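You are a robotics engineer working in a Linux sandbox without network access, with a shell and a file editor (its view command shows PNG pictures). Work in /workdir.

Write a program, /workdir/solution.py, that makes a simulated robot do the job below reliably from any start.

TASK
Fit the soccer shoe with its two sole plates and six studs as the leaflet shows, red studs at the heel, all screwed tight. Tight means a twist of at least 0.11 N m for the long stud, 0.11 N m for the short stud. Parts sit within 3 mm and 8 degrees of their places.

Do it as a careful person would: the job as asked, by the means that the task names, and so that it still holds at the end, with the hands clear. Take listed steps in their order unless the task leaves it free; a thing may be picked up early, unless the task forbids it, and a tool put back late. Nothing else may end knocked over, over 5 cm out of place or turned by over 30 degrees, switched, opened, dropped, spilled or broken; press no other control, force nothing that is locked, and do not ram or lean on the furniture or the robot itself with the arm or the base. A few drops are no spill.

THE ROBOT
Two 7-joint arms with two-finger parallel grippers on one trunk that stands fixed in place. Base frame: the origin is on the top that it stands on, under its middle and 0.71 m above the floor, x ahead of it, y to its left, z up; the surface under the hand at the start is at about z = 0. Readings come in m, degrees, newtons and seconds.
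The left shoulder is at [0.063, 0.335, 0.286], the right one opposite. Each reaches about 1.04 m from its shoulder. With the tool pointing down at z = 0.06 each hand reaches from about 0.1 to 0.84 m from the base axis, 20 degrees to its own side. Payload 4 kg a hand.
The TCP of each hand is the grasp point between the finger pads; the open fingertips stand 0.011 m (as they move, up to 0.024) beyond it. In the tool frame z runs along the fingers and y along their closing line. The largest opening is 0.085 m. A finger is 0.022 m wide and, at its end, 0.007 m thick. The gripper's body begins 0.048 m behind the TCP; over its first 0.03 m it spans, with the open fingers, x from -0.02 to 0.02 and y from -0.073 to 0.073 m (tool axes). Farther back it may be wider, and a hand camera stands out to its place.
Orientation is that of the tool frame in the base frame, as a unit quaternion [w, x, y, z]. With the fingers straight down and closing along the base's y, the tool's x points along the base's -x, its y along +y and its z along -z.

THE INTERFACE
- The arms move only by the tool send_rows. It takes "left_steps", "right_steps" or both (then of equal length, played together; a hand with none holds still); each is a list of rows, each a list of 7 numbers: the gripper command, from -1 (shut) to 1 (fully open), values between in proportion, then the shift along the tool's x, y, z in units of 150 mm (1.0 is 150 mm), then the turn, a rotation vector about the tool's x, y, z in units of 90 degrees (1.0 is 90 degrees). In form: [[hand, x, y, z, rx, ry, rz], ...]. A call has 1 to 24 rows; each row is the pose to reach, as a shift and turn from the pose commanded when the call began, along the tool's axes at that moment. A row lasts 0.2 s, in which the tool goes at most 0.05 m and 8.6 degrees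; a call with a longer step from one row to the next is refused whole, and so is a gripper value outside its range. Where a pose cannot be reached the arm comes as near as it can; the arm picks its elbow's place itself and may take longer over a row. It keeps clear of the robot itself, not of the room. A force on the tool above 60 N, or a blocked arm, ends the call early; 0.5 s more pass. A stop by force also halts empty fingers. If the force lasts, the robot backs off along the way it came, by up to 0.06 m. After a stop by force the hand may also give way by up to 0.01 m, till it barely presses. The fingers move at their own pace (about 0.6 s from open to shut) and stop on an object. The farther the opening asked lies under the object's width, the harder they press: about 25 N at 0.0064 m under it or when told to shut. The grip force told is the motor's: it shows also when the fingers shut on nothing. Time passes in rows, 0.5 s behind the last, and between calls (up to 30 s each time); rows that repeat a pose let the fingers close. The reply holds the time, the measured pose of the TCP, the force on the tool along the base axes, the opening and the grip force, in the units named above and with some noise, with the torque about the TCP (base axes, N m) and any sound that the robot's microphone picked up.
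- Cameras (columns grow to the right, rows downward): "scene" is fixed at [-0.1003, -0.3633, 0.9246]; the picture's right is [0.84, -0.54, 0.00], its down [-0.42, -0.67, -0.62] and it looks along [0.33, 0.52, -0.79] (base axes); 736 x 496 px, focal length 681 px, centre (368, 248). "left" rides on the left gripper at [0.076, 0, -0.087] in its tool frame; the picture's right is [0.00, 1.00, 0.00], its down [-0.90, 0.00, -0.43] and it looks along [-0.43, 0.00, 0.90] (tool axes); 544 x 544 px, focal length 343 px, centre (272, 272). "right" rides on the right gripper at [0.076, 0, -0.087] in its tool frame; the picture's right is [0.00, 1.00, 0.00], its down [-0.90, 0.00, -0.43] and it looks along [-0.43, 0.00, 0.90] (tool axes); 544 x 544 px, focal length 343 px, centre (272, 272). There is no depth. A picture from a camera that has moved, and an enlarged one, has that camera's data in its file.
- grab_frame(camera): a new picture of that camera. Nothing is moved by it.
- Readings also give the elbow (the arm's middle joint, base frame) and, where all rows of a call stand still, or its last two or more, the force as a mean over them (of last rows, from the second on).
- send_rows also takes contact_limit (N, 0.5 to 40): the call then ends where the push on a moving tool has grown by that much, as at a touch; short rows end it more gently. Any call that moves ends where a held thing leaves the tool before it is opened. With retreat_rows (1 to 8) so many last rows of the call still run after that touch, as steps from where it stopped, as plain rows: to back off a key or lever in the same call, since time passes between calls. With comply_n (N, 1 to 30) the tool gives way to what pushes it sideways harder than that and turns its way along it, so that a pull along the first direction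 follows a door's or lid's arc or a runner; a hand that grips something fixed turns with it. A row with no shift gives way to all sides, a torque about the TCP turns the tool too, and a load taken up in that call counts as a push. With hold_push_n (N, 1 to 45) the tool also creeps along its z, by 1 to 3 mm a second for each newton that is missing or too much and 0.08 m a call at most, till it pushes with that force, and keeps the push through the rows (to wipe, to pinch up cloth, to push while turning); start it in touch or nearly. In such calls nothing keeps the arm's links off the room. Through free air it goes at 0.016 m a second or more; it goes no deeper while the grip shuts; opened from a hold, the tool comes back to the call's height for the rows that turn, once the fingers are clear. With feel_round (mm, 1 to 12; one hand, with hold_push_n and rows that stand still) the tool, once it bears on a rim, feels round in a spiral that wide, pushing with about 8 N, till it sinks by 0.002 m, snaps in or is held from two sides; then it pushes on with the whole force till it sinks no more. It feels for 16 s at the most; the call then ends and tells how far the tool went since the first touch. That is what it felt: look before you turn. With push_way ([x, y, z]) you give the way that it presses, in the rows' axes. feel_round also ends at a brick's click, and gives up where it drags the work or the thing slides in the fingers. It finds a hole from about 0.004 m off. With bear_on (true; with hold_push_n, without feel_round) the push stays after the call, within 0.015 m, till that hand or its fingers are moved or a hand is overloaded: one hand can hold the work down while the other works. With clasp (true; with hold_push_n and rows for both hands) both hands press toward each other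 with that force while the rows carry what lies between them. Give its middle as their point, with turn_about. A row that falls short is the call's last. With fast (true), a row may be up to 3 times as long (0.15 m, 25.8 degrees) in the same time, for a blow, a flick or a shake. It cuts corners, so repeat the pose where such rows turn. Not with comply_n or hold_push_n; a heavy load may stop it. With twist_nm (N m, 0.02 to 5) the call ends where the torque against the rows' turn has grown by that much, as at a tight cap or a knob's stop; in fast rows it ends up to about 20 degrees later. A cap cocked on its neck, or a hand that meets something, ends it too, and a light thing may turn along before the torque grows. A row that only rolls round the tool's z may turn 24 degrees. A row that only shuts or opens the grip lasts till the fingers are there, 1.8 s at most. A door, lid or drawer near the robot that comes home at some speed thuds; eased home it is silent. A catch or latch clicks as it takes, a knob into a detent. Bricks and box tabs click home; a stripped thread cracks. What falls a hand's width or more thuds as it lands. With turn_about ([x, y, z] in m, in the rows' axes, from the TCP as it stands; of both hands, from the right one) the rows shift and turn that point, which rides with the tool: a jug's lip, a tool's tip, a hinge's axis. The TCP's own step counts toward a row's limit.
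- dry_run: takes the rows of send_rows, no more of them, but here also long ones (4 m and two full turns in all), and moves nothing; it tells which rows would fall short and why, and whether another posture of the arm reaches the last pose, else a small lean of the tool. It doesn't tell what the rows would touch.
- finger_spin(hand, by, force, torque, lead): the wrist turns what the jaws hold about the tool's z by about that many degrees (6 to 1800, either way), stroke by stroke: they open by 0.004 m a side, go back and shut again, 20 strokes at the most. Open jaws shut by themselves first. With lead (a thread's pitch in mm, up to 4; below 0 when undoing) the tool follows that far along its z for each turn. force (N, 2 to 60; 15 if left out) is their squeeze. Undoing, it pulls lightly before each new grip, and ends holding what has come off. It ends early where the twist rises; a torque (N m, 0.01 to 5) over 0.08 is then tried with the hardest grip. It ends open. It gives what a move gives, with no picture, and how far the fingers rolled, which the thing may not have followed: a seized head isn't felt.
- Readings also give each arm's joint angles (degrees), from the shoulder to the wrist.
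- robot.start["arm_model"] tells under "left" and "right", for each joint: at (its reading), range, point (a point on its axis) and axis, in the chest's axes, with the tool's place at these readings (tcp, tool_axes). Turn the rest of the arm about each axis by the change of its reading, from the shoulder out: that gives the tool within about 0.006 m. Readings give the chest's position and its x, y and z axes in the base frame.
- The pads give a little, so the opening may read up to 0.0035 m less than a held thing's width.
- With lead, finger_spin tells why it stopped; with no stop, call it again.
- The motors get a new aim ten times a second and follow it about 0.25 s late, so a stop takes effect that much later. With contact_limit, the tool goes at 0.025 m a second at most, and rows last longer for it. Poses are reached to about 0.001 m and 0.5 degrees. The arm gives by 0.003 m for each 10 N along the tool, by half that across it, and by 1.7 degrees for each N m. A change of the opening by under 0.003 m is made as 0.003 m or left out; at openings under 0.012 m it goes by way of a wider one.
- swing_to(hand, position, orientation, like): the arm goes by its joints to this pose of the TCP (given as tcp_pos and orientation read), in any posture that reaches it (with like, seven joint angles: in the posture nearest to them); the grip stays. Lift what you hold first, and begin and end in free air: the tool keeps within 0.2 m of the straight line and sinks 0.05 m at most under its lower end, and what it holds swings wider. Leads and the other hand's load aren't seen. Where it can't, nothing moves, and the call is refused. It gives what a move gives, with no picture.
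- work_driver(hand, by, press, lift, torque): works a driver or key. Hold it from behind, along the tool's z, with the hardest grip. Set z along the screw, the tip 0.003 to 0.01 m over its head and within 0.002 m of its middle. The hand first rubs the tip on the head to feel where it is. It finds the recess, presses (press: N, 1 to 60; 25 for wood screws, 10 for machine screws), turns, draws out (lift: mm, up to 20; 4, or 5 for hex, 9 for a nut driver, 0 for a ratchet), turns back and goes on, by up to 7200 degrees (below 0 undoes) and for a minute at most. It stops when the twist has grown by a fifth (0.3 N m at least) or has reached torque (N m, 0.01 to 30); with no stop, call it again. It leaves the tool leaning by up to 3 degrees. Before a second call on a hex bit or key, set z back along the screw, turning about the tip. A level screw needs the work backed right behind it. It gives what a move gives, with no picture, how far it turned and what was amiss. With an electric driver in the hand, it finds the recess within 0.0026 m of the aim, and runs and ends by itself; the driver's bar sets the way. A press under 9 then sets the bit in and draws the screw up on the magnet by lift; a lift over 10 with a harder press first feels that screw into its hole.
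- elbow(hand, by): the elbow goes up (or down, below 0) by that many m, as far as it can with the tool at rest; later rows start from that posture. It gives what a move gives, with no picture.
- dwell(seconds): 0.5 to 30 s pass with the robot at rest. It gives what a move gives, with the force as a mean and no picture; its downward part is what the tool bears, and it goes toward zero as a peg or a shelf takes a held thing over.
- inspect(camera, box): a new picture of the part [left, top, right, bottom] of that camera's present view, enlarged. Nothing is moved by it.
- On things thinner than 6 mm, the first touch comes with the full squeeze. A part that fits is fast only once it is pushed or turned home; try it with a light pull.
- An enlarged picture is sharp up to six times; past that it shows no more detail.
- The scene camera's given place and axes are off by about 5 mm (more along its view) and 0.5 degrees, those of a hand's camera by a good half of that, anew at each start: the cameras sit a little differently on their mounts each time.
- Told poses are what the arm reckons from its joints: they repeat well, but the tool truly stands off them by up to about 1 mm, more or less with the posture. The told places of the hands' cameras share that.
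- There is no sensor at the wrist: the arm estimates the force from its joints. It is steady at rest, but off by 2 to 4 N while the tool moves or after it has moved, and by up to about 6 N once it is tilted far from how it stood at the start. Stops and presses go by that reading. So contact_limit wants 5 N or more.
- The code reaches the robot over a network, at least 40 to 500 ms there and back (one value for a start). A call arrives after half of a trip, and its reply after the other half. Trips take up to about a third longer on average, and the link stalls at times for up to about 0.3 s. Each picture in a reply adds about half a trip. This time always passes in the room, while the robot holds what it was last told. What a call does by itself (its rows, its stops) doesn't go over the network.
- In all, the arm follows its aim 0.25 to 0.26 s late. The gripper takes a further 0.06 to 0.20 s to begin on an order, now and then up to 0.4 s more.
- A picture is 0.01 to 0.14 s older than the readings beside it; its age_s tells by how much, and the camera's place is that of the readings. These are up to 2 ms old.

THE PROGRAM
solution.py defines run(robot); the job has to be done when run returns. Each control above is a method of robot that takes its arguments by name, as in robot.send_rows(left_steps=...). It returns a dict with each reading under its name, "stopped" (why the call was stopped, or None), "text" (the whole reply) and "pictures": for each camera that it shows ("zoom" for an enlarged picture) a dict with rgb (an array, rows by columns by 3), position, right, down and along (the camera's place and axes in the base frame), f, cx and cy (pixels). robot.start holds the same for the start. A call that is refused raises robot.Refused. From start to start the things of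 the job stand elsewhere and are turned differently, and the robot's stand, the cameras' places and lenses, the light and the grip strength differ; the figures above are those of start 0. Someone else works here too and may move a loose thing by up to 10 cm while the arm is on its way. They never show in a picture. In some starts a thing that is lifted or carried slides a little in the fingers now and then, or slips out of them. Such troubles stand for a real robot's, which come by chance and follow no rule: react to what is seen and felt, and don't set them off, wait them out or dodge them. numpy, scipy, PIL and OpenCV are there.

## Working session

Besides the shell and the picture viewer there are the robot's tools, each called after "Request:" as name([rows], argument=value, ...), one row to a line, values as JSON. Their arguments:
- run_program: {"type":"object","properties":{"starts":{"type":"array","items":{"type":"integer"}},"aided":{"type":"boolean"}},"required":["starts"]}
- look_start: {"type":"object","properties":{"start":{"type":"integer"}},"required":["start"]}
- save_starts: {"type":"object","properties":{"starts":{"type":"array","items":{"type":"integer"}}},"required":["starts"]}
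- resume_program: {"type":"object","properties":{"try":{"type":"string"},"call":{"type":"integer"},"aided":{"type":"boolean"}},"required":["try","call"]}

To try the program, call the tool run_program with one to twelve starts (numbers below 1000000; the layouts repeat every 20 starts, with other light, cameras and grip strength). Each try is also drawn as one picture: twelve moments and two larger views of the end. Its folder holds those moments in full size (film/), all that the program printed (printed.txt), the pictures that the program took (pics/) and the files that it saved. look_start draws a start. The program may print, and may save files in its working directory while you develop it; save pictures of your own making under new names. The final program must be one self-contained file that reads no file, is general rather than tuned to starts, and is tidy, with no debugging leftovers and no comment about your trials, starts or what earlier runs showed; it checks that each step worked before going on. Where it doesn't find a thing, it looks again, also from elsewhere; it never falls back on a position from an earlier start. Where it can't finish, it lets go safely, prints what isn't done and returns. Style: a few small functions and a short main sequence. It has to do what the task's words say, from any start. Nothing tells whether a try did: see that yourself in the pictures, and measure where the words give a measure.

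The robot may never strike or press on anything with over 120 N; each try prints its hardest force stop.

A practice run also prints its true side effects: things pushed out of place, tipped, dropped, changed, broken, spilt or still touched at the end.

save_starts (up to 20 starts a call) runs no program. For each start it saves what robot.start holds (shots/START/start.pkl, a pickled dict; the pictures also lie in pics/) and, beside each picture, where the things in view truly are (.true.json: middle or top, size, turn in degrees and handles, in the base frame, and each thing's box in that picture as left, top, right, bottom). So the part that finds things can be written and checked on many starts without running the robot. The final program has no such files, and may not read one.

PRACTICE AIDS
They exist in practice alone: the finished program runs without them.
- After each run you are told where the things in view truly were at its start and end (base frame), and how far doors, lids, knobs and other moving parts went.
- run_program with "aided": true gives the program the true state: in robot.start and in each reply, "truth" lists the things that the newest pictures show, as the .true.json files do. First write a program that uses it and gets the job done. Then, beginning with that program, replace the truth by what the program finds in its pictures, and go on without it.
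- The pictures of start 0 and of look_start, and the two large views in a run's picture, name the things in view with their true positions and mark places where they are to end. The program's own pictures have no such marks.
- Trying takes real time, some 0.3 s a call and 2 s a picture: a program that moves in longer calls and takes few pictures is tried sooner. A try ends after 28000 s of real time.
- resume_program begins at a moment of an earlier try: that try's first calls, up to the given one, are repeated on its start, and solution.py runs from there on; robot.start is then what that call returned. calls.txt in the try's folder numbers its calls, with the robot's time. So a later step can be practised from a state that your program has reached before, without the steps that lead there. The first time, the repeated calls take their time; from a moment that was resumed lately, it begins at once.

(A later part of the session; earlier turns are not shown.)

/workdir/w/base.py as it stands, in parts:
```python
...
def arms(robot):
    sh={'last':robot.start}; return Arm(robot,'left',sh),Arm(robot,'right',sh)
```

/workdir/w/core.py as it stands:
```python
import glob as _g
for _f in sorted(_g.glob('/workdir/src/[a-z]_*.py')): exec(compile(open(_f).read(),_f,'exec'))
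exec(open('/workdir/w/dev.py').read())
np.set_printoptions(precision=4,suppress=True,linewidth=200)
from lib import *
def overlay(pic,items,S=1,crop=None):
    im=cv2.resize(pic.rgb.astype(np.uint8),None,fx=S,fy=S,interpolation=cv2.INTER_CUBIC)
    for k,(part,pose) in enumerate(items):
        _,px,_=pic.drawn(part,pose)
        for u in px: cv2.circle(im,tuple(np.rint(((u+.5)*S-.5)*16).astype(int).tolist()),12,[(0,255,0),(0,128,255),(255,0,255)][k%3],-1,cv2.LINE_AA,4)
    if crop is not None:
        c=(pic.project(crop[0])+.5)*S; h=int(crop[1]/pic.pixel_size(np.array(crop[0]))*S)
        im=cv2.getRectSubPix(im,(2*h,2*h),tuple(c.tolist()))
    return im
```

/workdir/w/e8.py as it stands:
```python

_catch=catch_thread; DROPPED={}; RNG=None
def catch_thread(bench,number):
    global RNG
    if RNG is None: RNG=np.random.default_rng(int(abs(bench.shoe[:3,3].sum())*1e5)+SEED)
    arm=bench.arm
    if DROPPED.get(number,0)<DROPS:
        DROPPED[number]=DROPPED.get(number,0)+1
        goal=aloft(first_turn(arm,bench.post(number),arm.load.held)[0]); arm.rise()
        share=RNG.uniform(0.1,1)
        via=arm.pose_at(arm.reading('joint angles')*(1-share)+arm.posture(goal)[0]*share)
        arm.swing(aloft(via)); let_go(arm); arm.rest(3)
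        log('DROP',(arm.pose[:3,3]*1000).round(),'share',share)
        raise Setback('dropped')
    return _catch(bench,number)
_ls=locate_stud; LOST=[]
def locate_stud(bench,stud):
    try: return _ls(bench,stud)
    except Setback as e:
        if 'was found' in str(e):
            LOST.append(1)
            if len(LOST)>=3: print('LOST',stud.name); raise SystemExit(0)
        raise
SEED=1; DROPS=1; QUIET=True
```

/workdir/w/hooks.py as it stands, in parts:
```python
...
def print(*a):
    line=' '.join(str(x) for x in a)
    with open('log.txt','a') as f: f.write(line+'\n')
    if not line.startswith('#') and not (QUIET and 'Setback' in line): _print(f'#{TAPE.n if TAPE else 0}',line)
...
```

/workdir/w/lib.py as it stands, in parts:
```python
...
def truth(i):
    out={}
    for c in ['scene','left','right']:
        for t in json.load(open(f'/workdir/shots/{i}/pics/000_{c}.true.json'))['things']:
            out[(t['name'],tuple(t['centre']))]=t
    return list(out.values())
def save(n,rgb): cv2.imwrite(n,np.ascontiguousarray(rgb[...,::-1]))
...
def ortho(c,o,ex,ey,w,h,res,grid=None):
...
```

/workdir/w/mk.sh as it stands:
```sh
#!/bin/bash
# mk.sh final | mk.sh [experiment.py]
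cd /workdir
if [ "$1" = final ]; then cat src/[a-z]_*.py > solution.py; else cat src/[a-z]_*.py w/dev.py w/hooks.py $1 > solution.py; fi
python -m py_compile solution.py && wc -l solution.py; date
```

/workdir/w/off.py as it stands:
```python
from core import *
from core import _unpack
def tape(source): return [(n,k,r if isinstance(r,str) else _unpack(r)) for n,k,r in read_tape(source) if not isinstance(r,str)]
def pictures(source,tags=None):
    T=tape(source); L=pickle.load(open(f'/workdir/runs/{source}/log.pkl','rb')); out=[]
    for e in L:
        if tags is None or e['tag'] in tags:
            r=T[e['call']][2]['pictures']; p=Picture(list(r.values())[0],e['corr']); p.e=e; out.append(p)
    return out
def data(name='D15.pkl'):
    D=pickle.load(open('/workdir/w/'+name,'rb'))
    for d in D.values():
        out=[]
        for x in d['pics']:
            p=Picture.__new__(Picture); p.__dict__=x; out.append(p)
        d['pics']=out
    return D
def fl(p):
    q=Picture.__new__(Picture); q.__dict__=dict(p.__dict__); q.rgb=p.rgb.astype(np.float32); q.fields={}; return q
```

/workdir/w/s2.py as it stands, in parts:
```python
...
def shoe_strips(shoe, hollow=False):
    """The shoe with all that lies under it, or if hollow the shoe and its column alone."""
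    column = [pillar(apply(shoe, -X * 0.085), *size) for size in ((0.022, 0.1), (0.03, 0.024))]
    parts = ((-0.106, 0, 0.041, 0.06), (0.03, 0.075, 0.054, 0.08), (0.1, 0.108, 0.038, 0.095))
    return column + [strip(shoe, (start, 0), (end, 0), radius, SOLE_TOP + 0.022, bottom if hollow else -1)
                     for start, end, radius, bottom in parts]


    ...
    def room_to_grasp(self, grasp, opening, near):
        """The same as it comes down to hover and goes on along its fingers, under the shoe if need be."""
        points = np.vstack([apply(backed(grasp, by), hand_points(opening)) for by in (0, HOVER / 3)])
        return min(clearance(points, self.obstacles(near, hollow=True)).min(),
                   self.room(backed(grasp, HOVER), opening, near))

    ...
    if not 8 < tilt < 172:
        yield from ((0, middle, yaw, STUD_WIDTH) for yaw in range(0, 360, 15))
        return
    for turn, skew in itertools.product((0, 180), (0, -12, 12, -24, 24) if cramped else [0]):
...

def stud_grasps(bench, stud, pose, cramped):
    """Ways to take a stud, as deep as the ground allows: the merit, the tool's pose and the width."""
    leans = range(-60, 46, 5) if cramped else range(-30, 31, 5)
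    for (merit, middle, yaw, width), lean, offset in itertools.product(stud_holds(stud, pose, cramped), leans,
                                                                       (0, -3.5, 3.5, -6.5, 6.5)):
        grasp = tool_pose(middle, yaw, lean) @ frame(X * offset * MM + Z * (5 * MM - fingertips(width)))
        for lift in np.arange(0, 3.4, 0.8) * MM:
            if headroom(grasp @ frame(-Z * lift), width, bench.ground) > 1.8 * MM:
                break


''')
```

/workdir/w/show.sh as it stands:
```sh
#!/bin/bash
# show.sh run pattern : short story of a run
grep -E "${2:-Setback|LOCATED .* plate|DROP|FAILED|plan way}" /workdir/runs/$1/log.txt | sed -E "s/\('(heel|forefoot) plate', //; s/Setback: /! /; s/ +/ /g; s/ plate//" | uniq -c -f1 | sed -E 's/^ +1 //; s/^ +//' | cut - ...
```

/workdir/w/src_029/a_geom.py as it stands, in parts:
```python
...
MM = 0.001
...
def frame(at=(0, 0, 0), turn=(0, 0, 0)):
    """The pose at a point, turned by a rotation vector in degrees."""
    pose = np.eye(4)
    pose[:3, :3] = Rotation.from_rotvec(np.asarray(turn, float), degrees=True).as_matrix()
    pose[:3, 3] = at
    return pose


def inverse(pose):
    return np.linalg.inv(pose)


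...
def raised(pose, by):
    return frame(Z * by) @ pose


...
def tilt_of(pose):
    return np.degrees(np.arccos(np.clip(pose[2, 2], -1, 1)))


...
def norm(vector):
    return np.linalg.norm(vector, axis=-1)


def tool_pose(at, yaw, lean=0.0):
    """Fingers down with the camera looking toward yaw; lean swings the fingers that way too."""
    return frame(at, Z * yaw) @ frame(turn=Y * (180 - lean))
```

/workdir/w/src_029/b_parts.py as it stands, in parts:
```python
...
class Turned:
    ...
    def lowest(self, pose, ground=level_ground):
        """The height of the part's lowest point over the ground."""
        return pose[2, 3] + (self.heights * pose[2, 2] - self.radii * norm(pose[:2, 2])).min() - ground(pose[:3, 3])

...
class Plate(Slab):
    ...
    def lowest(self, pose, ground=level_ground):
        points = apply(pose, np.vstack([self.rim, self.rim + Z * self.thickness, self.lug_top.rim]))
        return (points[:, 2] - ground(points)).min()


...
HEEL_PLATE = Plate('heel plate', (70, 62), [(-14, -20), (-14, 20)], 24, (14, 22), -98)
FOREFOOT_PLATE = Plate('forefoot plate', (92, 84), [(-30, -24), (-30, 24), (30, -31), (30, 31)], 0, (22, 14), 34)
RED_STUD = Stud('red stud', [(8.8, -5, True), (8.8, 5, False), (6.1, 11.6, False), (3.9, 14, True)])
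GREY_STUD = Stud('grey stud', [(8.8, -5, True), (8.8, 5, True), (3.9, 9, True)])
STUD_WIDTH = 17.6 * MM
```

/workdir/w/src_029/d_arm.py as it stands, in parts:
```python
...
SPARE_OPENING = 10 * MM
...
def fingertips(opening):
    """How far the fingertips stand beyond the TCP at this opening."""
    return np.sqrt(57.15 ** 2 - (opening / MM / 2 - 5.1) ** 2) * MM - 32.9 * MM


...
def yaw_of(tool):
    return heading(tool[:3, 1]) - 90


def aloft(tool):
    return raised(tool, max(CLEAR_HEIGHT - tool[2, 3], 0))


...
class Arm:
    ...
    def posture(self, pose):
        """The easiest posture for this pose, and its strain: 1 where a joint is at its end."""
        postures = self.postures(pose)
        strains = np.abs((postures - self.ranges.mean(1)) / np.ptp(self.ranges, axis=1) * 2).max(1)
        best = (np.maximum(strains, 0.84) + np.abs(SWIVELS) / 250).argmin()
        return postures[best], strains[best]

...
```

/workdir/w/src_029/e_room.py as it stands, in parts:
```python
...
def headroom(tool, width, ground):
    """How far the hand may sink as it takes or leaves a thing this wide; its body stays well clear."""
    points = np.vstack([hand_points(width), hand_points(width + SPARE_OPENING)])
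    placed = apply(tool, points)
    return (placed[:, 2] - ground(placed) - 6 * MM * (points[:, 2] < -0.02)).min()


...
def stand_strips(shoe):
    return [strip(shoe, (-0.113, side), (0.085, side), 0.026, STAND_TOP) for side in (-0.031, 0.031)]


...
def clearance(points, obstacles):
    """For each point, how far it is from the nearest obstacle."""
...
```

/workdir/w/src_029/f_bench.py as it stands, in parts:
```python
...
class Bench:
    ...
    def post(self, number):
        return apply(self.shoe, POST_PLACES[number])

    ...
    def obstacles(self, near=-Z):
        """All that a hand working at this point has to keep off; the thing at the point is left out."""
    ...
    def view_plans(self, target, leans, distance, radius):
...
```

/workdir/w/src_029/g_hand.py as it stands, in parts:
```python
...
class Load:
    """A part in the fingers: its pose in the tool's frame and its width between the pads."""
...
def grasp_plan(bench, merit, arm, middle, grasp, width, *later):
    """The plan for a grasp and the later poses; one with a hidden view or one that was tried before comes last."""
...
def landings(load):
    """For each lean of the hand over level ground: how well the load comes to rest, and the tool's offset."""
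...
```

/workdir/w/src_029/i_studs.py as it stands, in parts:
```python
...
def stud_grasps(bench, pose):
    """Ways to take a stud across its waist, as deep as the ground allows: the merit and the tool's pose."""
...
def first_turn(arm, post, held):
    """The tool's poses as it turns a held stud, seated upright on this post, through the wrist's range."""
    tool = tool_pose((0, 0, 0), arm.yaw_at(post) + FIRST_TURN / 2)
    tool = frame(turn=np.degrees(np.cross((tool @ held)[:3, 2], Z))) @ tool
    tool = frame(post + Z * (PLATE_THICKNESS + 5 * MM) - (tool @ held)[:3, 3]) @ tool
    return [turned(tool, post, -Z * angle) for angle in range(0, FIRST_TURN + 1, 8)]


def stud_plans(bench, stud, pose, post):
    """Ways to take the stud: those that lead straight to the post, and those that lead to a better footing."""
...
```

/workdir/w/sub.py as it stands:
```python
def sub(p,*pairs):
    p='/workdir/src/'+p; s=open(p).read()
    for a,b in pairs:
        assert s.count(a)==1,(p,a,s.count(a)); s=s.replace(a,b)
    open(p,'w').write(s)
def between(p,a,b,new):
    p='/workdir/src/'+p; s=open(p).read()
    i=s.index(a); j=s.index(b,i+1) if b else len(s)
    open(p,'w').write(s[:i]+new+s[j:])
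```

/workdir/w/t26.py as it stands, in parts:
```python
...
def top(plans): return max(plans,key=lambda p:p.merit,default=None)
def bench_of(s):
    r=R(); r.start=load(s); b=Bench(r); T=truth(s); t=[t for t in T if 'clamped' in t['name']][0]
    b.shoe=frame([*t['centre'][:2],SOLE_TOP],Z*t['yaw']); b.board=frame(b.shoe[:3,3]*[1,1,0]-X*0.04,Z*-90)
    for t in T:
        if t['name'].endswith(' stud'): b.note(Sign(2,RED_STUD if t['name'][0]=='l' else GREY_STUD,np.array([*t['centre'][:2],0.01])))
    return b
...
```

```bash
cd /workdir/w; python - <<'E'
s=open('s2.py').read()
i=s.index('def stud_grasps(bench, stud, pose, cramped)')
s=s[:i]+'''def stud_grasps(bench, stud, pose, cramped):
    """Ways to take a stud, as deep as the ground allows: the merit, the tool's pose and the width."""
    leans = range(-60, 45, 8) if cramped else range(-30, 31, 5) if 8 < tilt_of(pose) < 172 else range(-24, 25, 8)
    for (merit, middle, yaw, width), lean, offset, depth in itertools.product(
            stud_holds(stud, pose, cramped), leans, (0, -3.5, 3.5, -6.5, 6.5), (5, 2.5) if cramped else [5]):
        grasp = tool_pose(middle, yaw, lean) @ frame(X * offset * MM + Z * (depth * MM - fingertips(width)))
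        lift = max(2 * MM - headroom(grasp, width, bench.ground), 0)
        grasp, depth = backed(grasp, lift), depth + lift / MM / grasp[2, 2]
        room = bench.room_to_grasp(grasp, width + SPARE_OPENING, pose[:3, 3]) / MM if depth > 1.7 else 0
        if room > 1:
            yield merit - max(14 - room, 0) ** 2 / 16 + depth - 5 - offset ** 2 / 7 - abs(lean) / 10, grasp, width


\'\'\')
between('i_studs.py','def stud_plans','def aim_at_post',\'\'\'def stud_plans(bench, stud, pose, post):
    """Ways to take the stud: those that lead straight to the post, and those that lead to a better footing."""
    plans = []
    for cramped in (False, True):
        for merit, grasp, width in stud_grasps(bench, stud, pose, cramped):
            load = Load(stud, inverse(grasp) @ pose, width)
            slant, landing = 180 - tilt_of(load.held), max(merit for merit, _ in landings(load))
            for arm in bench.arms:
                plans.append(grasp_plan(bench, merit + landing, arm, pose[:3, 3], grasp, width))
                if slant < 6:
                    turn = first_turn(arm, post, load.held)[::16]
                    plans.append(grasp_plan(bench, merit - slant / 2 + 100, arm, pose[:3, 3], grasp, width, *turn))
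        if any(plan.merit > -40 for plan in plans):
            break
    return plans


\'\'\')
'''
open('s2.py','w').write(s)
E
python s2.py && cat > t35.py <<'E'
from t26 import *
def case(k,zone):
    rng=np.random.default_rng(k); s=k%20; b=bench_of(s); stud=(RED_STUD,GREY_STUD)[rng.integers(2)]
    b.fitted=[HEEL_PLATE,FOREFOOT_PLATE]
    tilt=rng.choice([0,90,90,90,180]); way=rng.uniform(0,360)
    while True:
        d=rng.uniform([-0.34,-0.35],[0.1,0.35]); at=b.shoe[:3,3]*[1,1,0]+[*d,0]
        st=clearance(at,stand_strips(b.shoe)); col=clearance(at,shoe_strips(b.shoe,True)[:2])
        rob=clearance(at,b.obstacles()[7:12])
        if any(norm(x.at[:2]-at[:2])<0.02 for x in b.loose): continue
        if zone=='stand' and st<-0.005 and col>0.008 and abs(d[0])>0.025: break
        if zone=='front' and 0.008<st<0.045 and d[0]<0.03: break
        if zone=='against' and 0.0075<st<0.0085 and d[0]<0: way=b.shoe[0,0]*0+rng.choice([0,180]); break
        if zone=='back' and 0.008<st and d[0]>0.03 and abs(d[1])<0.2: break
        if zone=='robot' and 0.005<rob<0.05: break
    pose=frame(at,Z*way)@frame(turn=X*tilt); pose=raised(pose,-stud.lowest(pose,b.ground))
    return b,stud,pose,f'{zone} {s} {stud.name[0]} tilt {tilt} way {way:.0f} {(d*1000).round()} '
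def one(a):
    b,stud,pose,line=case(*a); t0=time.time()
    v=top(b.view_plans(pose[:3,3],(-31,3),0.35,0)); line+=f'view {v and round(v.merit)} '
    for n in range(3):
        p=top(stud_plans(b,stud,pose,b.post(0)))
        if p and p.merit>-np.inf: line+=f'grip {p.merit:.0f} lean {lean(p.pose):.0f} w {p.opening*1000-10:.0f}'; break
        line+='none, '; b.daring+=0.025
        if a[1]!='back': line+='FAIL'; break
    else: line+='FAIL'
    return line+f' ({time.time()-t0:.0f}s)'
if __name__=='__main__':
    from multiprocessing import Pool
    for l in Pool(2).imap(one,[(k,z) for z in sys.argv[2:] for k in range(int(sys.argv[1]))]): print(l,flush=True)
E
OMP_NUM_THREADS=1 timeout 570 python t35.py 10 front against stand robot
```

```text
front 0 g tilt 90 way 97 [-73. 161.] view -33 grip -19 lean 10 w 18 (1s)
front 1 r tilt 90 way 342 [-56. 154.] view -33 grip -29 lean 44 w 18 (5s)
front 2 g tilt 90 way 107 [-76. 160.] view -32 grip -20 lean 10 w 18 (1s)
front 3 g tilt 0 way 85 [ -34. -145.] view -33 none, FAIL (5s)
front 4 g tilt 180 way 184 [-73. -86.] view -33 grip -27 lean 24 w 18 (2s)
front 5 g tilt 180 way 291 [  15. -128.] view -44 grip -41 lean 44 w 18 (6s)
front 6 r tilt 90 way 124 [ -43. -119.] view -34 grip -50 lean -60 w 19 (4s)
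front 7 g tilt 90 way 323 [-59. 169.] view -34 grip -18 lean 12 w 14 (7s)
front 8 g tilt 90 way 355 [-74. 103.] view -31 grip -31 lean 20 w 14 (5s)
front 9 r tilt 180 way 103 [-78.  66.] view -31 grip -24 lean 24 w 18 (2s)
against 0 g tilt 90 way 0 [-41. 144.] view -33 grip -36 lean 44 w 18 (4s)
against 1 r tilt 90 way 180 [-64.  -0.] view -33 grip -24 lean 36 w 19 (4s)
against 2 g tilt 90 way 180 [ -14. -114.] view -42 none, FAIL (4s)
against 3 g tilt 0 way 180 [  -2. -102.] view -66 none, FAIL (5s)
against 4 g tilt 180 way 0 [-64. -84.] view -33 grip -34 lean 28 w 18 (6s)
against 5 g tilt 180 way 0 [ -55. -109.] view -33 grip -33 lean 44 w 18 (6s)
against 6 r tilt 90 way 0 [-64. -58.] view -32 grip -21 lean 36 w 19 (4s)
against 7 g tilt 90 way 0 [-63.  10.] view -32 grip -29 lean 44 w 14 (4s)
against 8 g tilt 90 way 0 [-51. 140.] view -31 grip -36 lean 28 w 18 (4s)
against 9 r tilt 180 way 0 [-64. -31.] view -31 grip -30 lean 24 w 18 (2s)
stand 0 g tilt 90 way 97 [40. 29.] view -64 none, FAIL (4s)
stand 1 r tilt 90 way 342 [30.  7.] view -91 none, FAIL (4s)
stand 2 g tilt 90 way 107 [ 39. -43.] view -90 none, FAIL (4s)
stand 3 g tilt 0 way 85 [ 34. -74.] view -90 none, FAIL (5s)
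stand 4 g tilt 180 way 184 [44. 31.] view -40 none, FAIL (6s)
stand 5 g tilt 180 way 291 [-39. -25.] view -42 grip -41 lean 44 w 18 (6s)
stand 6 r tilt 90 way 124 [ 34. -47.] view -90 none, FAIL (4s)
stand 7 g tilt 90 way 323 [ 45. 114.] view -45 none, FAIL (4s)
stand 8 g tilt 90 way 355 [ 43. -76.] view -72 none, FAIL (4s)
stand 9 r tilt 180 way 103 [-28.  38.] view -66 grip -35 lean -60 w 18 (6s)
robot 0 g tilt 90 way 97 [-322. -338.] view -37 grip -19 lean 20 w 14 (8s)
robot 1 r tilt 90 way 342 [-277.  314.] view -45 grip -40 lean 44 w 18 (7s)
robot 2 g tilt 90 way 107 [-200.  297.] view -45 grip -26 lean 28 w 18 (7s)
robot 3 g tilt 0 way 85 [-339.  331.] view -46 none, FAIL (6s)
robot 4 g tilt 180 way 184 [-222.  301.] view -45 grip -31 lean 44 w 18 (11s)
robot 5 g tilt 180 way 291 [-316.  -82.] view -33 grip -24 lean 24 w 18 (3s)
robot 6 r tilt 90 way 124 [-258.   -2.] view -34 grip -23 lean 12 w 19 (7s)
robot 7 g tilt 90 way 323 [-338.  225.] view -46 grip -48 lean 44 w 14 (7s)
robot 8 g tilt 90 way 355 [-300.   78.] view -36 grip -21 lean 10 w 18 (1s)
robot 9 r tilt 180 way 103 [-338.  231.] view -46 grip -30 lean 24 w 18 (3s)
```

```bash
cd /workdir/w; cat > t36.py <<'E'
from t35 import *
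for a in [(3,'front'),(2,'against'),(3,'against'),(3,'robot'),(4,'stand'),(7,'stand')]:
    b,stud,pose,line=case(*a); print(line,b.shoe[:2,3],[((x.at-pose[:3,3])[:2]*1000).round() for x in b.loose if norm(x.at-pose[:3,3])<0.09])
    G=list(stud_grasps(b,stud,pose,True)); print(len(G),sorted({(round(yaw_of(g)),round(lean(g))) for m,g,w in G})[:40])
    for m,g,w in sorted(G,key=lambda g:-g[0])[:3]:
        print('  ',round(m),round(yaw_of(g)),round(lean(g)),[(np.round(arm.posture(p)[0]).astype(int).tolist(),round(arm.posture(p)[1],2)) for arm in b.arms for p in (g,aloft(g))])
print(b.arms[0].ranges.tolist())
E
python t36.py
```

```text
front 3 g tilt 0 way 85 [ -34. -145.]  [ 0.342 -0.05 ] []
0 []
against 2 g tilt 90 way 180 [ -14. -114.]  [0.342 0.   ] []
2 [(-90, -60), (-78, -60)]
   -19 -90 -60 [([70, 97, 0, 0, 26, 138, -150], np.float64(1.18)), ([70, 81, 0, 0, 39, 152, -135], np.float64(1.3)), ([-14, 62, 0, 137, -87, 57, -158], np.float64(0.91)), ([-14, 18, 0, 135, -64, 69, 152], np.float64(0.87))]
   -27 -78 -60 [([66, 97, 0, 0, 17, 141, -161], np.float64(1.21)), ([66, 81, 0, 0, 26, 156, -150], np.float64(1.33)), ([-11, 60, 0, 127, -71, 58, -173], np.float64(0.99)), ([-11, 23, 0, 126, -56, 75, 150], np.float64(0.86))]
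against 3 g tilt 0 way 180 [  -2. -102.]  [ 0.342 -0.05 ] []
0 []
robot 3 g tilt 0 way 85 [-339.  331.]  [ 0.342 -0.05 ] []
0 []
stand 4 g tilt 180 way 184 [44. 31.]  [0.342 0.1  ] []
0 []
stand 7 g tilt 90 way 323 [ 45. 114.]  [0.323 0.1  ] []
0 []
[[-175.0, 175.0], [-126.0, 126.0], [-175.0, 175.0], [2.0, 145.0], [-175.0, 175.0], [-117.0, 117.0], [-175.0, 175.0]]
```

```bash
cd /workdir/w; python - <<'E'
from sub import *
sub('i_studs.py',('''        yield from ((0, middle, yaw, STUD_WIDTH) for yaw in range(0, 360, 15))
''','''        higher = Z * 3 * MM * (cramped and tilt < 90)
        yield from ((0, middle + higher, yaw, STUD_WIDTH) for yaw in range(0, 360, 15))
'''))
E
sed -i "s/if a\[1\]!='back': line/if pose[0,3]<b.shoe[0,3]: line/; s/for n in range(3)/for n in range(5)/" t35.py; OMP_NUM_THREADS=1 timeout 570 python t35.py 14 back stand | sed 's/none, /-/g'; OMP_NUM_THREADS=1 python t35.py 4 front against robot | grep " 3 g"
```

```text
back 0 g tilt 90 way 97 [  71. -100.] view -30 --grip -38 lean 44 w 14 (11s)
back 1 r tilt 90 way 342 [ 83. 157.] view -31 -grip -26 lean -5 w 18 (6s)
back 2 g tilt 90 way 107 [ 86. 128.] view -30 -grip -36 lean 44 w 14 (11s)
back 3 g tilt 0 way 85 [  43. -157.] view -34 grip -20 lean 28 w 18 (6s)
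back 4 g tilt 180 way 184 [ 93. -91.] view -30 ----grip -34 lean 16 w 18 (21s)
back 5 g tilt 180 way 291 [ 96. 157.] view -30 --grip -59 lean -12 w 18 (16s)
back 6 r tilt 90 way 124 [94. 93.] view -30 ---grip -42 lean -20 w 19 (14s)
back 7 g tilt 90 way 323 [91. 63.] view -31 -----FAIL (16s)
back 8 g tilt 90 way 355 [ 81. 154.] view -30 -grip -29 lean -20 w 18 (11s)
back 9 r tilt 180 way 103 [ 93. 199.] view -31 grip -31 lean 16 w 18 (3s)
back 10 g tilt 180 way 75 [ 80. -70.] view -31 ---grip -41 lean -36 w 18 (21s)
back 11 r tilt 0 way 180 [77. 85.] view -30 ----grip -12 lean 20 w 18 (25s)
back 12 g tilt 90 way 341 [ 62. 160.] view -33 -grip -34 lean -20 w 18 (10s)
back 13 g tilt 180 way 308 [91. 27.] view -31 ---grip -64 lean 8 w 18 (20s)
stand 0 g tilt 90 way 97 [40. 29.] view -64 -----FAIL (17s)
stand 1 r tilt 90 way 342 [30.  7.] view -91 -----FAIL (17s)
stand 2 g tilt 90 way 107 [ 39. -43.] view -90 -----FAIL (17s)
stand 3 g tilt 0 way 85 [ 34. -74.] view -90 -----FAIL (24s)
stand 4 g tilt 180 way 184 [44. 31.] view -40 -----FAIL (24s)
stand 5 g tilt 180 way 291 [-39. -25.] view -42 grip -41 lean 44 w 18 (6s)
stand 6 r tilt 90 way 124 [ 34. -47.] view -90 -----FAIL (17s)
stand 7 g tilt 90 way 323 [ 45. 114.] view -45 ----grip -44 lean -60 w 18 (17s)
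stand 8 g tilt 90 way 355 [ 43. -76.] view -72 -----FAIL (17s)
stand 9 r tilt 180 way 103 [-28.  38.] view -66 grip -35 lean -60 w 18 (6s)
stand 10 g tilt 180 way 75 [43. 70.] view -45 -----FAIL (24s)
stand 11 r tilt 0 way 180 [-45.   9.] view -40 grip -18 lean 36 w 18 (6s)
stand 12 g tilt 90 way 341 [38. 25.] view -64 -----FAIL (17s)
stand 13 g tilt 180 way 308 [-50. -31.] view -42 grip -26 lean 36 w 18 (6s)
front 3 g tilt 0 way 85 [ -34. -145.] view -33 grip -13 lean 28 w 18 (6s)
against 3 g tilt 0 way 180 [  -2. -102.] view -66 none, FAIL (5s)
robot 3 g tilt 0 way 85 [-339.  331.] view -46 grip -19 lean 28 w 18 (8s)
```

```bash
cd /workdir/w; python - <<'E'
from lib import *
for s in range(20):
    T=truth(s); sh=[t for t in T if 'clamped' in t['name']][0]['centre']; out=[]
    for t in T:
        if t['name'] in('stud leaflet','shoe box lid','front short carton flap','left long carton flap') or 'box' in t['name'] and s==0 or 'carton' in t['name'] and s==0:
            out.append(f"{t['name'][:12]} {[round((t['centre'][i]-sh[i]*(i<2))*1000) for i in range(3)]}"+(f" {t.get('size')} {t.get('yaw')}" if s==0 else ''))
    print(s,sh[:2],*sorted(set(out)))
E
python - <<'E'
import sys; sys.path.insert(0,'/workdir/w')
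from off import *
P=pictures('028_start2',['spot_shoe','survey','locate_plate'])
print([(p.e['call'],p.e['tag']) for p in P][:14])
Q=pictures('028_start13',['spot_shoe'])+pictures('029_start2',['spot_shoe'])
ims=[]
for p in Q:
    y0=0.15 if p is Q[0] else 0
    c=dict(rgb=(255*(p.rgb/255)**0.6).astype(np.uint8),position=p.eye,right=p.camera[:3,0],down=p.camera[:3,1],along=p.camera[:3,2],f=p.focal,cx=272,cy=272)
    ims.append(ortho(c,[0.342+0.4,y0+0.4,0.0],[0,-1,0],[-1,0,0],0.8,0.5,0.001,0.05))
save('/workdir/w/a.png',np.hstack(ims))
E
```

```text
0 [0.342, 0.1] front short  [183, -271, 145] None None left long ca [336, -197, 150] None None right long c [342, -330, 150] None None stud leaflet [219, 247, 264] [0.42, 0.193, 0.265] -89.0
1 [0.342, 0.1] front short  [183, -271, 145] left long ca [336, -197, 150] shoe box lid [313, 246, 125] stud leaflet [248, 261, 264]
2 [0.342, 0.0] front short  [183, -271, 145] left long ca [336, -197, 150] shoe box lid [308, 242, 125] stud leaflet [243, 258, 264]
3 [0.342, -0.05] front short  [183, -271, 145] left long ca [336, -197, 150] shoe box lid [290, 239, 125] stud leaflet [224, 252, 264]
4 [0.342, 0.1] front short  [183, -271, 145] left long ca [336, -197, 150] shoe box lid [306, 243, 125] stud leaflet [240, 255, 264]
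5 [0.342, 0.0] front short  [183, -271, 145] left long ca [336, -197, 150] shoe box lid [328, 240, 125] stud leaflet [263, 257, 264]
6 [0.292, -0.05] front short  [183, -271, 145] left long ca [336, -197, 150] shoe box lid [346, 239, 125] stud leaflet [281, 255, 264]
7 [0.323, 0.1] front short  [202, -271, 145] left long ca [355, -197, 150] stud leaflet [236, 251, 264]
8 [0.342, 0.0] front short  [183, -271, 145] left long ca [336, -197, 150] stud leaflet [249, 247, 264]
9 [0.342, 0.05] front short  [183, -271, 145] left long ca [336, -197, 150] shoe box lid [282, 241, 125] stud leaflet [216, 251, 264]
10 [0.345, 0.1] front short  [180, -271, 145] left long ca [333, -197, 150] stud leaflet [225, 244, 264]
11 [0.357, 0.023] front short  [168, -244, 145] left long ca [321, -170, 150] shoe box lid [306, 268, 125] stud leaflet [240, 281, 264]
12 [0.292, 0.1] front short  [183, -271, 145] left long ca [336, -197, 150] stud leaflet [269, 251, 264]
13 [0.342, 0.15] front short  [183, -271, 145] left long ca [336, -197, 150] stud leaflet [244, 249, 264]
14 [0.342, -0.05] front short  [183, -271, 145] left long ca [336, -197, 150] stud leaflet [228, 255, 264]
15 [0.292, 0.0] front short  [183, -271, 145] left long ca [336, -197, 150] stud leaflet [252, 257, 264]
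16 [0.292, 0.0] front short  [183, -271, 145] left long ca [336, -197, 150] shoe box lid [331, 234, 125] stud leaflet [266, 247, 264]
17 [0.342, 0.0] front short  [183, -271, 145] left long ca [336, -197, 150] shoe box lid [293, 238, 125] stud leaflet [228, 254, 264]
18 [0.292, 0.05] front short  [183, -271, 145] left long ca [336, -197, 150] stud leaflet [225, 247, 264]
19 [0.342, 0.05] front short  [183, -271, 145] left long ca [336, -197, 150] shoe box lid [288, 237, 125] stud leaflet [222, 252, 264]
[(3, 'spot_shoe'), (32, 'survey'), (33, 'survey'), (34, 'survey'), (35, 'survey'), (37, 'survey'), (38, 'survey'), (39, 'survey'), (40, 'survey'), (42, 'locate_plate'), (74, 'locate_plate'), (99, 'locate_plate'), (101, 'locate_plate'), (157, 'survey')]
```

View /workdir/w/a.png

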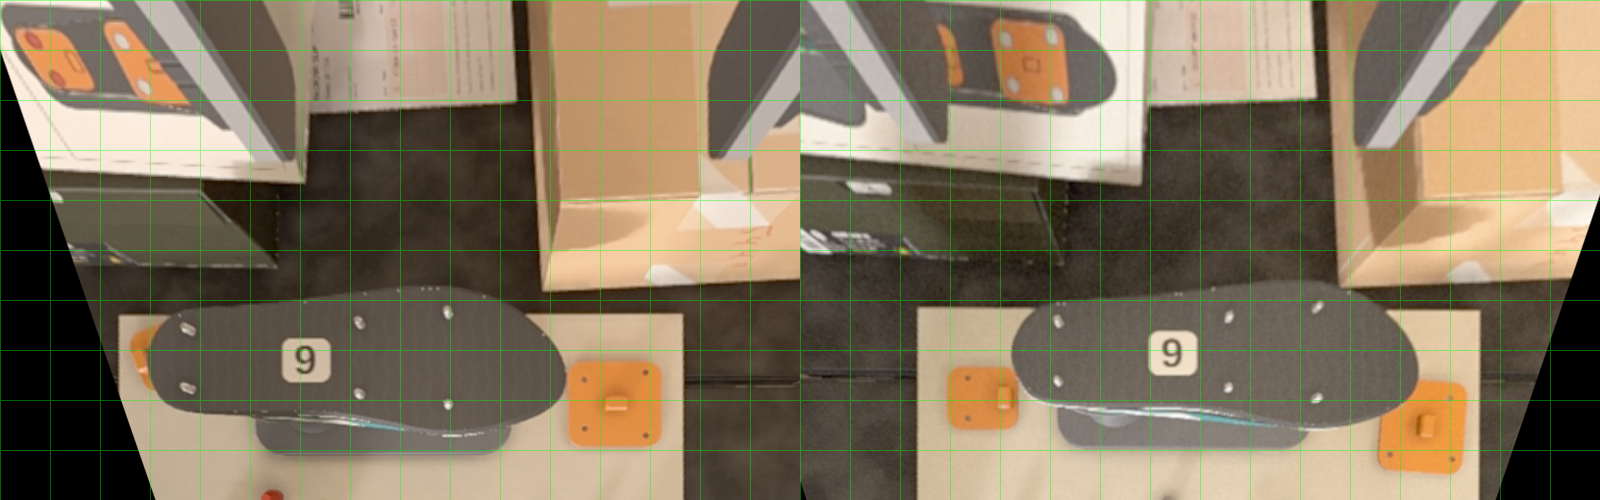

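```bash
cd /workdir; w/mk.sh w/e8.py; sed -i 's/^def _after_follow.*/&/' w/hooks.py
```

```text
1821 solution.py
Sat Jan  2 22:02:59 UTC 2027
```

Request:
run_program(starts=[1,2,5,13], aided=true)

```text
start 1: the program ran to its end; ended at 906 s after 387 calls; force stops 0; side effects: none; picture: runs/030_start1/film.png
truly, at the start (base frame, m): heel plate middle [0.382, 0.327, 0.013], turned -170.0 degrees; clamped soccer shoe middle [0.342, 0.1, 0.086], turned -90.0 degrees; forefoot plate middle [0.337, -0.112, 0.013], turned -90.0 degrees; long stud middle [0.16, 0.215, 0.008], turned 96.0 degrees; long stud middle [0.141, 0.038, 0.01], turned 123.0 degrees; short stud middle [0.184, 0.286, 0.013], turned -134.0 degrees; short stud middle [0.17, 0.157, 0.01], turned 98.0 degrees; short stud middle [0.232, 0.07, 0.013], turned -90.0 degrees; short stud middle [0.178, -0.04, 0.013], turned -128.0 degrees; stud leaflet middle [0.59, 0.361, 0.264], turned -94.0 degrees; front short carton flap middle [0.525, -0.171, 0.145], turned to -0.0 degrees (shut 0.0, open 160.0); left long carton flap middle [0.678, -0.097, 0.15], turned to 0.0 degrees (shut 0.0, open 160.0); packing tape middle [0.681, -0.163, 0.147], its own corners [[0.457, -0.138, 0.106], [0.461, -0.21, 0.106], [0.905, -0.189, 0.106], [0.901, -0.117, 0.106]], 90% lying open; Tempo Run packing slip middle [0.693, -0.163, 0.126], its own corners [[0.556, -0.274, 0.126], [0.835, -0.267, 0.127], [0.83, -0.051, 0.127], [0.551, -0.059, 0.126]], 100% lying open; shoe box lid middle [0.655, 0.346, 0.125], turned to -0.0 degrees (shut 0.0, open 165.0); right long carton flap middle [0.684, -0.23, 0.15], turned to 0.0 degrees (shut 0.0, open 160.0)
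truly, at the end (base frame, m): heel plate middle [0.343, 0.198, 0.163], turned -90.0 degrees; clamped soccer shoe middle [0.342, 0.1, 0.086], turned -90.0 degrees; forefoot plate middle [0.342, 0.066, 0.163], turned -90.0 degrees; long stud middle [0.322, 0.212, 0.169], turned -180.0 degrees; long stud middle [-0.024, 0.075, 0.008], turned 52.0 degrees; short stud middle [0.184, 0.286, 0.013], turned -134.0 degrees; short stud middle [0.17, 0.158, 0.01], turned 99.0 degrees; short stud middle [0.232, 0.07, 0.013], turned -90.0 degrees; short stud middle [0.178, -0.04, 0.013], turned -128.0 degrees; stud leaflet middle [0.59, 0.361, 0.264], turned -94.0 degrees; cream work board middle [0.302, 0.1, 0.003], turned -90.0 degrees; red t-shirt middle [0.224, 0.779, 0.04], its own corners (two of the hem, then the upper outer ends) [[0.305, 0.734, 0.006], [0.137, 0.709, 0.016], [0.16, 0.766, 0.005], [0.26, 0.779, 0.005]], the middle of its top edge [0.137, 0.839, 0.01], 19% lying open; shoe box lid middle [0.655, 0.346, 0.125], turned to -0.0 degrees (shut 0.0, open 165.0); front short carton flap middle [0.525, -0.171, 0.145], turned to -0.0 degrees (shut 0.0, open 160.0)
truly, parts that move: front short carton flap turns from 0 (shut) to 160 (open) degrees: -0 at the start, -0 to -0 on the way, -0 at the end; left long carton flap turns from 0 (shut) to 160 (open) degrees: 0 at the start, 0 to 0 on the way, 0 at the end; shoe box lid turns from 0 (shut) to 165 (open) degrees: -0 at the start, -0 to -0 on the way, -0 at the end; right long carton flap turns from 0 (shut) to 160 (open) degrees: 0 at the start, 0 to 0 on the way, 0 at the end
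#385 LOST red stud

start 2: the program ran to its end; ended at 941 s after 420 calls; force stops 0; side effects: none; picture: runs/030_start2/film.png
truly, at the start (base frame, m): heel plate middle [0.337, 0.215, 0.013], turned -90.0 degrees; clamped soccer shoe middle [0.342, 0.0, 0.086], turned -90.0 degrees; forefoot plate middle [0.311, -0.222, 0.013], turned 176.0 degrees; long stud middle [0.163, 0.132, 0.01], turned -146.0 degrees; long stud middle [0.156, -0.153, 0.008], turned -77.0 degrees; short stud middle [0.19, 0.189, 0.013], turned -19.0 degrees; short stud middle [0.232, 0.03, 0.013], turned -90.0 degrees; short stud middle [0.183, -0.033, 0.013], turned -156.0 degrees; short stud middle [0.216, -0.089, 0.013], turned 116.0 degrees; stud leaflet middle [0.585, 0.258, 0.264], turned -95.0 degrees; front short carton flap middle [0.525, -0.271, 0.145], turned to -0.0 degrees (shut 0.0, open 160.0); cream work board middle [0.302, 0.0, 0.003], turned -90.0 degrees; shoe box lid middle [0.65, 0.242, 0.125], turned to -0.0 degrees (shut 0.0, open 165.0); left long carton flap middle [0.678, -0.197, 0.15], turned to 0.0 degrees (shut 0.0, open 160.0)
truly, at the end (base frame, m): heel plate middle [0.342, 0.097, 0.163], turned -90.0 degrees; clamped soccer shoe middle [0.342, 0.0, 0.086], turned -90.0 degrees; forefoot plate middle [0.341, -0.034, 0.163], turned -90.0 degrees; long stud middle [0.322, 0.112, 0.169], turned -141.0 degrees; long stud middle [0.323, 0.01, 0.026], turned -126.0 degrees; short stud middle [0.19, 0.189, 0.013], turned -19.0 degrees; short stud middle [0.232, 0.03, 0.013], turned -90.0 degrees; short stud middle [0.183, -0.033, 0.013], turned -156.0 degrees; short stud middle [0.216, -0.089, 0.013], turned 116.0 degrees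; red t-shirt middle [0.224, 0.679, 0.04], its own corners (two of the hem, then the upper outer ends) [[0.305, 0.634, 0.006], [0.137, 0.609, 0.016], [0.16, 0.666, 0.005], [0.26, 0.679, 0.005]], the middle of its top edge [0.137, 0.739, 0.01], 19% lying open; cream work board middle [0.302, 0.0, 0.003], turned -90.0 degrees; stud leaflet middle [0.585, 0.258, 0.264], turned -95.0 degrees
truly, parts that move: front short carton flap turns from 0 (shut) to 160 (open) degrees: -0 at the start, -0 to -0 on the way, -0 at the end; shoe box lid turns from 0 (shut) to 165 (open) degrees: -0 at the start, -0 to -0 on the way, -0 at the end; left long carton flap turns from 0 (shut) to 160 (open) degrees: 0 at the start, 0 to 0 on the way, 0 at the end; right long carton flap turns from 0 (shut) to 160 (open) degrees: 0 at the start, 0 to 0 on the way, 0 at the end
#416 LOST red stud

start 5: the program ran to its end; ended at 3035 s after 1127 calls; force stops 0; side effects: none; picture: runs/030_start5/film.png
truly, at the start (base frame, m): heel plate middle [0.356, 0.236, 0.013], turned -4.0 degrees; clamped soccer shoe middle [0.342, 0.0, 0.086], turned -90.0 degrees; forefoot plate middle [0.337, -0.212, 0.013], turned -90.0 degrees; long stud middle [0.232, 0.09, 0.016], turned -90.0 degrees; long stud middle [0.111, -0.057, 0.01], turned 1.0 degrees; short stud middle [0.198, 0.117, 0.013], turned 150.0 degrees; short stud middle [0.151, 0.077, 0.007], turned 62.0 degrees; short stud middle [0.178, -0.023, 0.013], turned -14.0 degrees; short stud middle [0.16, -0.189, 0.007], turned 37.0 degrees; stud leaflet middle [0.605, 0.257, 0.264], turned -96.0 degrees; cream work board middle [0.302, 0.0, 0.003], turned -90.0 degrees; front short carton flap middle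 [0.525, -0.271, 0.145], turned to -0.0 degrees (shut 0.0, open 160.0); shoe box lid middle [0.67, 0.24, 0.125], turned to -0.0 degrees (shut 0.0, open 165.0); left long carton flap middle [0.678, -0.197, 0.15], turned to 0.0 degrees (shut 0.0, open 160.0)
truly, at the end (base frame, m): heel plate middle [0.341, 0.098, 0.163], turned -90.0 degrees; clamped soccer shoe middle [0.341, 0.001, 0.086], turned -90.0 degrees; forefoot plate middle [0.342, -0.033, 0.163], turned -90.0 degrees; long stud middle [0.321, 0.113, 0.169], turned -89.0 degrees; long stud middle [0.361, 0.113, 0.169], turned 130.0 degrees; short stud middle [0.12, -0.34, 0.007], turned -167.0 degrees; short stud middle [0.31, -0.063, 0.167], turned -96.0 degrees; short stud middle [0.365, -0.003, 0.167], turned 135.0 degrees; short stud middle [0.317, -0.003, 0.167], turned 104.0 degrees; red t-shirt middle [0.224, 0.679, 0.04], its own corners (two of the hem, then the upper outer ends) [[0.305, 0.634, 0.006], [0.137, 0.609, 0.016], [0.16, 0.666, 0.005], [0.26, 0.679, 0.005]], the middle of its top edge [0.137, 0.739, 0.01], 19% lying open; cream work board middle [0.302, 0.0, 0.003], turned -90.0 degrees; stud leaflet middle [0.605, 0.257, 0.264], turned -96.0 degrees
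truly, parts that move: front short carton flap turns from 0 (shut) to 160 (open) degrees: -0 at the start, -0 to -0 on the way, -0 at the end; shoe box lid turns from 0 (shut) to 165 (open) degrees: -0 at the start, -0 to -0 on the way, -0 at the end; left long carton flap turns from 0 (shut) to 160 (open) degrees: 0 at the start, 0 to 0 on the way, 0 at the end; right long carton flap turns from 0 (shut) to 160 (open) degrees: 0 at the start, 0 to 0 on the way, 0 at the end
#1125 LOST grey stud

start 13: the program ran to its end; ended at 841 s after 381 calls; force stops 0; side effects: none; picture: runs/030_start13/film.png
truly, at the start (base frame, m): heel plate middle [0.388, 0.377, 0.013], turned 111.0 degrees; clamped soccer shoe middle [0.342, 0.15, 0.086], turned -90.0 degrees; forefoot plate middle [0.337, -0.062, 0.013], turned -90.0 degrees; long stud middle [0.245, 0.275, 0.016], turned 78.0 degrees; long stud middle [0.164, 0.05, 0.008], turned -95.0 degrees; short stud middle [0.181, 0.337, 0.013], turned -37.0 degrees; short stud middle [0.221, 0.221, 0.013], turned -109.0 degrees; short stud middle [0.162, 0.089, 0.007], turned 84.0 degrees; short stud middle [0.193, -0.024, 0.013], turned -24.0 degrees; front short carton flap middle [0.525, -0.121, 0.145], turned to -0.0 degrees (shut 0.0, open 160.0); stud leaflet middle [0.586, 0.399, 0.264], turned -93.0 degrees; left long carton flap middle [0.678, -0.047, 0.15], turned to 0.0 degrees (shut 0.0, open 160.0); cream work board middle [0.302, 0.15, 0.003], turned -90.0 degrees; packing tape middle [0.681, -0.113, 0.147], its own corners [[0.457, -0.088, 0.106], [0.461, -0.16, 0.106], [0.905, -0.139, 0.106], [0.901, -0.067, 0.106]], 90% lying open; Tempo Run packing slip middle [0.693,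 -0.113, 0.126], its own corners [[0.556, -0.224, 0.126], [0.835, -0.217, 0.127], [0.83, -0.001, 0.127], [0.551, -0.008, 0.126]], 100% lying open; right long carton flap middle [0.684, -0.18, 0.15], turned to 0.0 degrees (shut 0.0, open 160.0)
truly, at the end (base frame, m): heel plate middle [0.341, 0.248, 0.163], turned -92.0 degrees; clamped soccer shoe middle [0.342, 0.15, 0.086], turned -90.0 degrees; forefoot plate middle [0.341, 0.116, 0.163], turned -90.0 degrees; long stud middle [0.354, 0.277, 0.026], turned 96.0 degrees; long stud middle [0.322, 0.262, 0.169], turned -91.0 degrees; short stud middle [0.181, 0.337, 0.013], turned -37.0 degrees; short stud middle [0.221, 0.221, 0.013], turned -109.0 degrees; short stud middle [0.162, 0.089, 0.007], turned 84.0 degrees; short stud middle [0.193, -0.024, 0.013], turned -24.0 degrees; cream work board middle [0.302, 0.15, 0.003], turned -90.0 degrees
truly, parts that move: front short carton flap turns from 0 (shut) to 160 (open) degrees: -0 at the start, -0 to -0 on the way, -0 at the end; left long carton flap turns from 0 (shut) to 160 (open) degrees: 0 at the start, 0 to 0 on the way, 0 at the end; right long carton flap turns from 0 (shut) to 160 (open) degrees: 0 at the start, 0 to 0 on the way, 0 at the end; shoe box lid turns from 0 (shut) to 165 (open) degrees: -0 at the start, -0 to -0 on the way, -0 at the end
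#381 LOST red stud
```

```bash
cd /workdir; for s in 1 2 5 13; do echo "--- $s"; w/show.sh 030_start$s "Setback|LOCATED .* stud|DROP|plan grip on the (red|grey)" 120 | sed -E "s/\('(long|short) stud', //; s/ stud//; s/plan grip on the //"; done
```

```text
--- 1
#116 LOCATED red [140.9 38. 5.1] tilt 0 [0.141, 0.038, 0.01], 0)
#120 red 91.7 left True [140.9 38. 61.1] yaw -180 lean 0
#129 DROP [173. 50. 250.] share 0.13
! dropped
#147 LOCATED red [164.6 215.4 8.8] tilt 90 [0.16, 0.215, 0.008], 90)
#153 red -12.3 right False [156.4 214.6 62.6] yaw 6 lean 5
#176 LOCATED red [ 243.3 -152.7 11. ] tilt 0 [0.243, -0.153, 0.016], 0)
#182 red 91.5 left True [ 243.3 -152.7 67.1] yaw -165 lean 0
2 ! no red was found
--- 2
#114 LOCATED red [ 161. -152.1 8.8] tilt 90 [0.156, -0.153, 0.008], 90)
#118 red -8.1 left False [ 153. -154. 62.6] yaw 13 lean 5
#141 LOCATED red [ 237.8 -244.8 11. ] tilt 0 [0.238, -0.245, 0.016], 0)
#145 red 95.5 left True [ 237.8 -244.8 67.1] yaw -180 lean 0
#154 DROP [335. 14. 262.] share 0.742
! dropped
#171 LOCATED red [162.9 131.7 5. ] tilt 0 [0.163, 0.132, 0.01], 0)
#175 red 95.0 right True [159.4 131.7 61.1] yaw 0 lean 0
! the red is no longer where it was
#204 LOCATED red [141. 185.8 5.1] tilt 0 [0.141, 0.187, 0.01], 0)
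#208 red 95.9 right True [141. 185.8 61.1] yaw 0 lean 0
2 ! no red was found
--- 5
#118 LOCATED red [110.7 -56.6 5. ] tilt 0 [0.111, -0.057, 0.01], 0)
#122 red 94.9 left True [110.7 -56.6 61.1] yaw -180 lean 0
#131 DROP [293. 68. 250.] share 0.818
! dropped
#149 LOCATED red [231.3 89.9 11. ] tilt 0 [0.232, 0.09, 0.016], 0)
#155 red 92.4 right True [231.3 89.9 67.1] yaw 0 lean 0
#200 LOCATED red [292.4 68.1 23. ] tilt 0 [0.293, 0.068, 0.028], 0)
#204 red -6.5 right False [264.8 68.1 78. ] yaw 0 lean 28
#229 LOCATED red [239.4 249.1 11. ] tilt 0 [0.24, 0.249, 0.016], 0)
#233 red 96.8 right True [239.4 249.1 67.1] yaw -15 lean 0
#242 DROP [352. 127. 250.] share 0.932
! dropped
#255 LOCATED red [352.1 127.4 165. ] tilt 0 [0.352, 0.128, 0.169], 0)
#259 red 86.4 left True [353. 130.8 221.1] yaw -105 lean 0
#327 LOCATED grey [150.9 76.1 9.1] tilt 179 [0.151, 0.077, 0.007], 180)
#331 grey -22.7 right False [133.8 93.2 63.5] yaw -45 lean 24
#353 LOCATED grey [299.8 246.7 14.8] tilt 90 [0.302, 0.248, 0.014], 90)
#357 grey -8.1 right False [306.9 250.8 68.6] yaw -150 lean 5
#381 LOCATED grey [298.5 245.7 11. ] tilt 0 [0.299, 0.246, 0.013], 0)
#385 grey 96.8 right True [298.5 245.7 67.1] yaw -30 lean 0
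#394 DROP [321. 174. 259.] share 0.328
! dropped
#431 LOCATED grey [ 159.6 -188.4 5.1] tilt 1 [0.16, -0.189, 0.007], 0)
#435 grey 93.8 left True [ 159.6 -188.4 61.1] yaw -180 lean 0
#477 LOCATED grey [177.2 -23.1 11.1] tilt 0 [0.178, -0.023, 0.013], 0)
#481 grey 95.0 left True [177.2 -23.1 67.1] yaw -150 lean 0
#490 DROP [332. -19. 251.] share 0.836
! dropped
#501 LOCATED grey [330.8 -16.9 169. ] tilt 33 [0.33, -0.016, 0.17], 34)
#505 grey 81.5 left True [311.9 2.9 223.4] yaw -226 lean -30
#558 LOCATED grey [197.4 116.8 11. ] tilt 0 [0.198, 0.117, 0.013], 0)
#564 grey 92.3 right True [197.4 116.8 67.1] yaw -15 lean 0
#573 DROP [271. 26. 252.] share 0.541
! dropped
#627 LOCATED grey [321.1 174.5 11. ] tilt 0 [0.322, 0.174, 0.013], 0)
#633 grey -7.5 right False [311.1 192. 69.4] yaw -60 lean 20
#656 LOCATED grey [207.9 81.6 11. ] tilt 0 [0.209, 0.082, 0.013], 0)
#660 grey 96.7 right True [207.9 81.6 67.1] yaw -15 lean 0
#702 LOCATED grey [271.4 25.8 11. ] tilt 0 [0.272, 0.026, 0.013], 0)
#706 grey -6.2 left False [251.2 25.8 69.4] yaw 0 lean 20
#730 LOCATED grey [ 238.2 -124.8 11. ] tilt 0 [0.239, -0.125, 0.013], 0)
#734 grey 90.1 left True [ 235.2 -126.6 67.1] yaw 30 lean 0
#743 DROP [311. -98. 250.] share 0.549
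! dropped
2 ! no grey was found
--- 13
#115 LOCATED red [245.2 274.9 11. ] tilt 0 [0.245, 0.275, 0.016], 0)
#121 red 87.2 right True [241.8 275.8 67.1] yaw -15 lean 0
#130 DROP [301. 268. 250.] share 0.826
! dropped
#144 LOCATED red [168.5 50.1 8.8] tilt 90 [0.164, 0.05, 0.008], 90)
#148 red -18.7 right False [150.3 51.5 63.5] yaw -5 lean 15
#171 LOCATED red [ 273.1 -101.2 11. ] tilt 0 [0.273, -0.101, 0.016], 0)
#175 red 93.2 right True [ 273.1 -101.2 67.1] yaw -75 lean 0
2 ! no red was found
```

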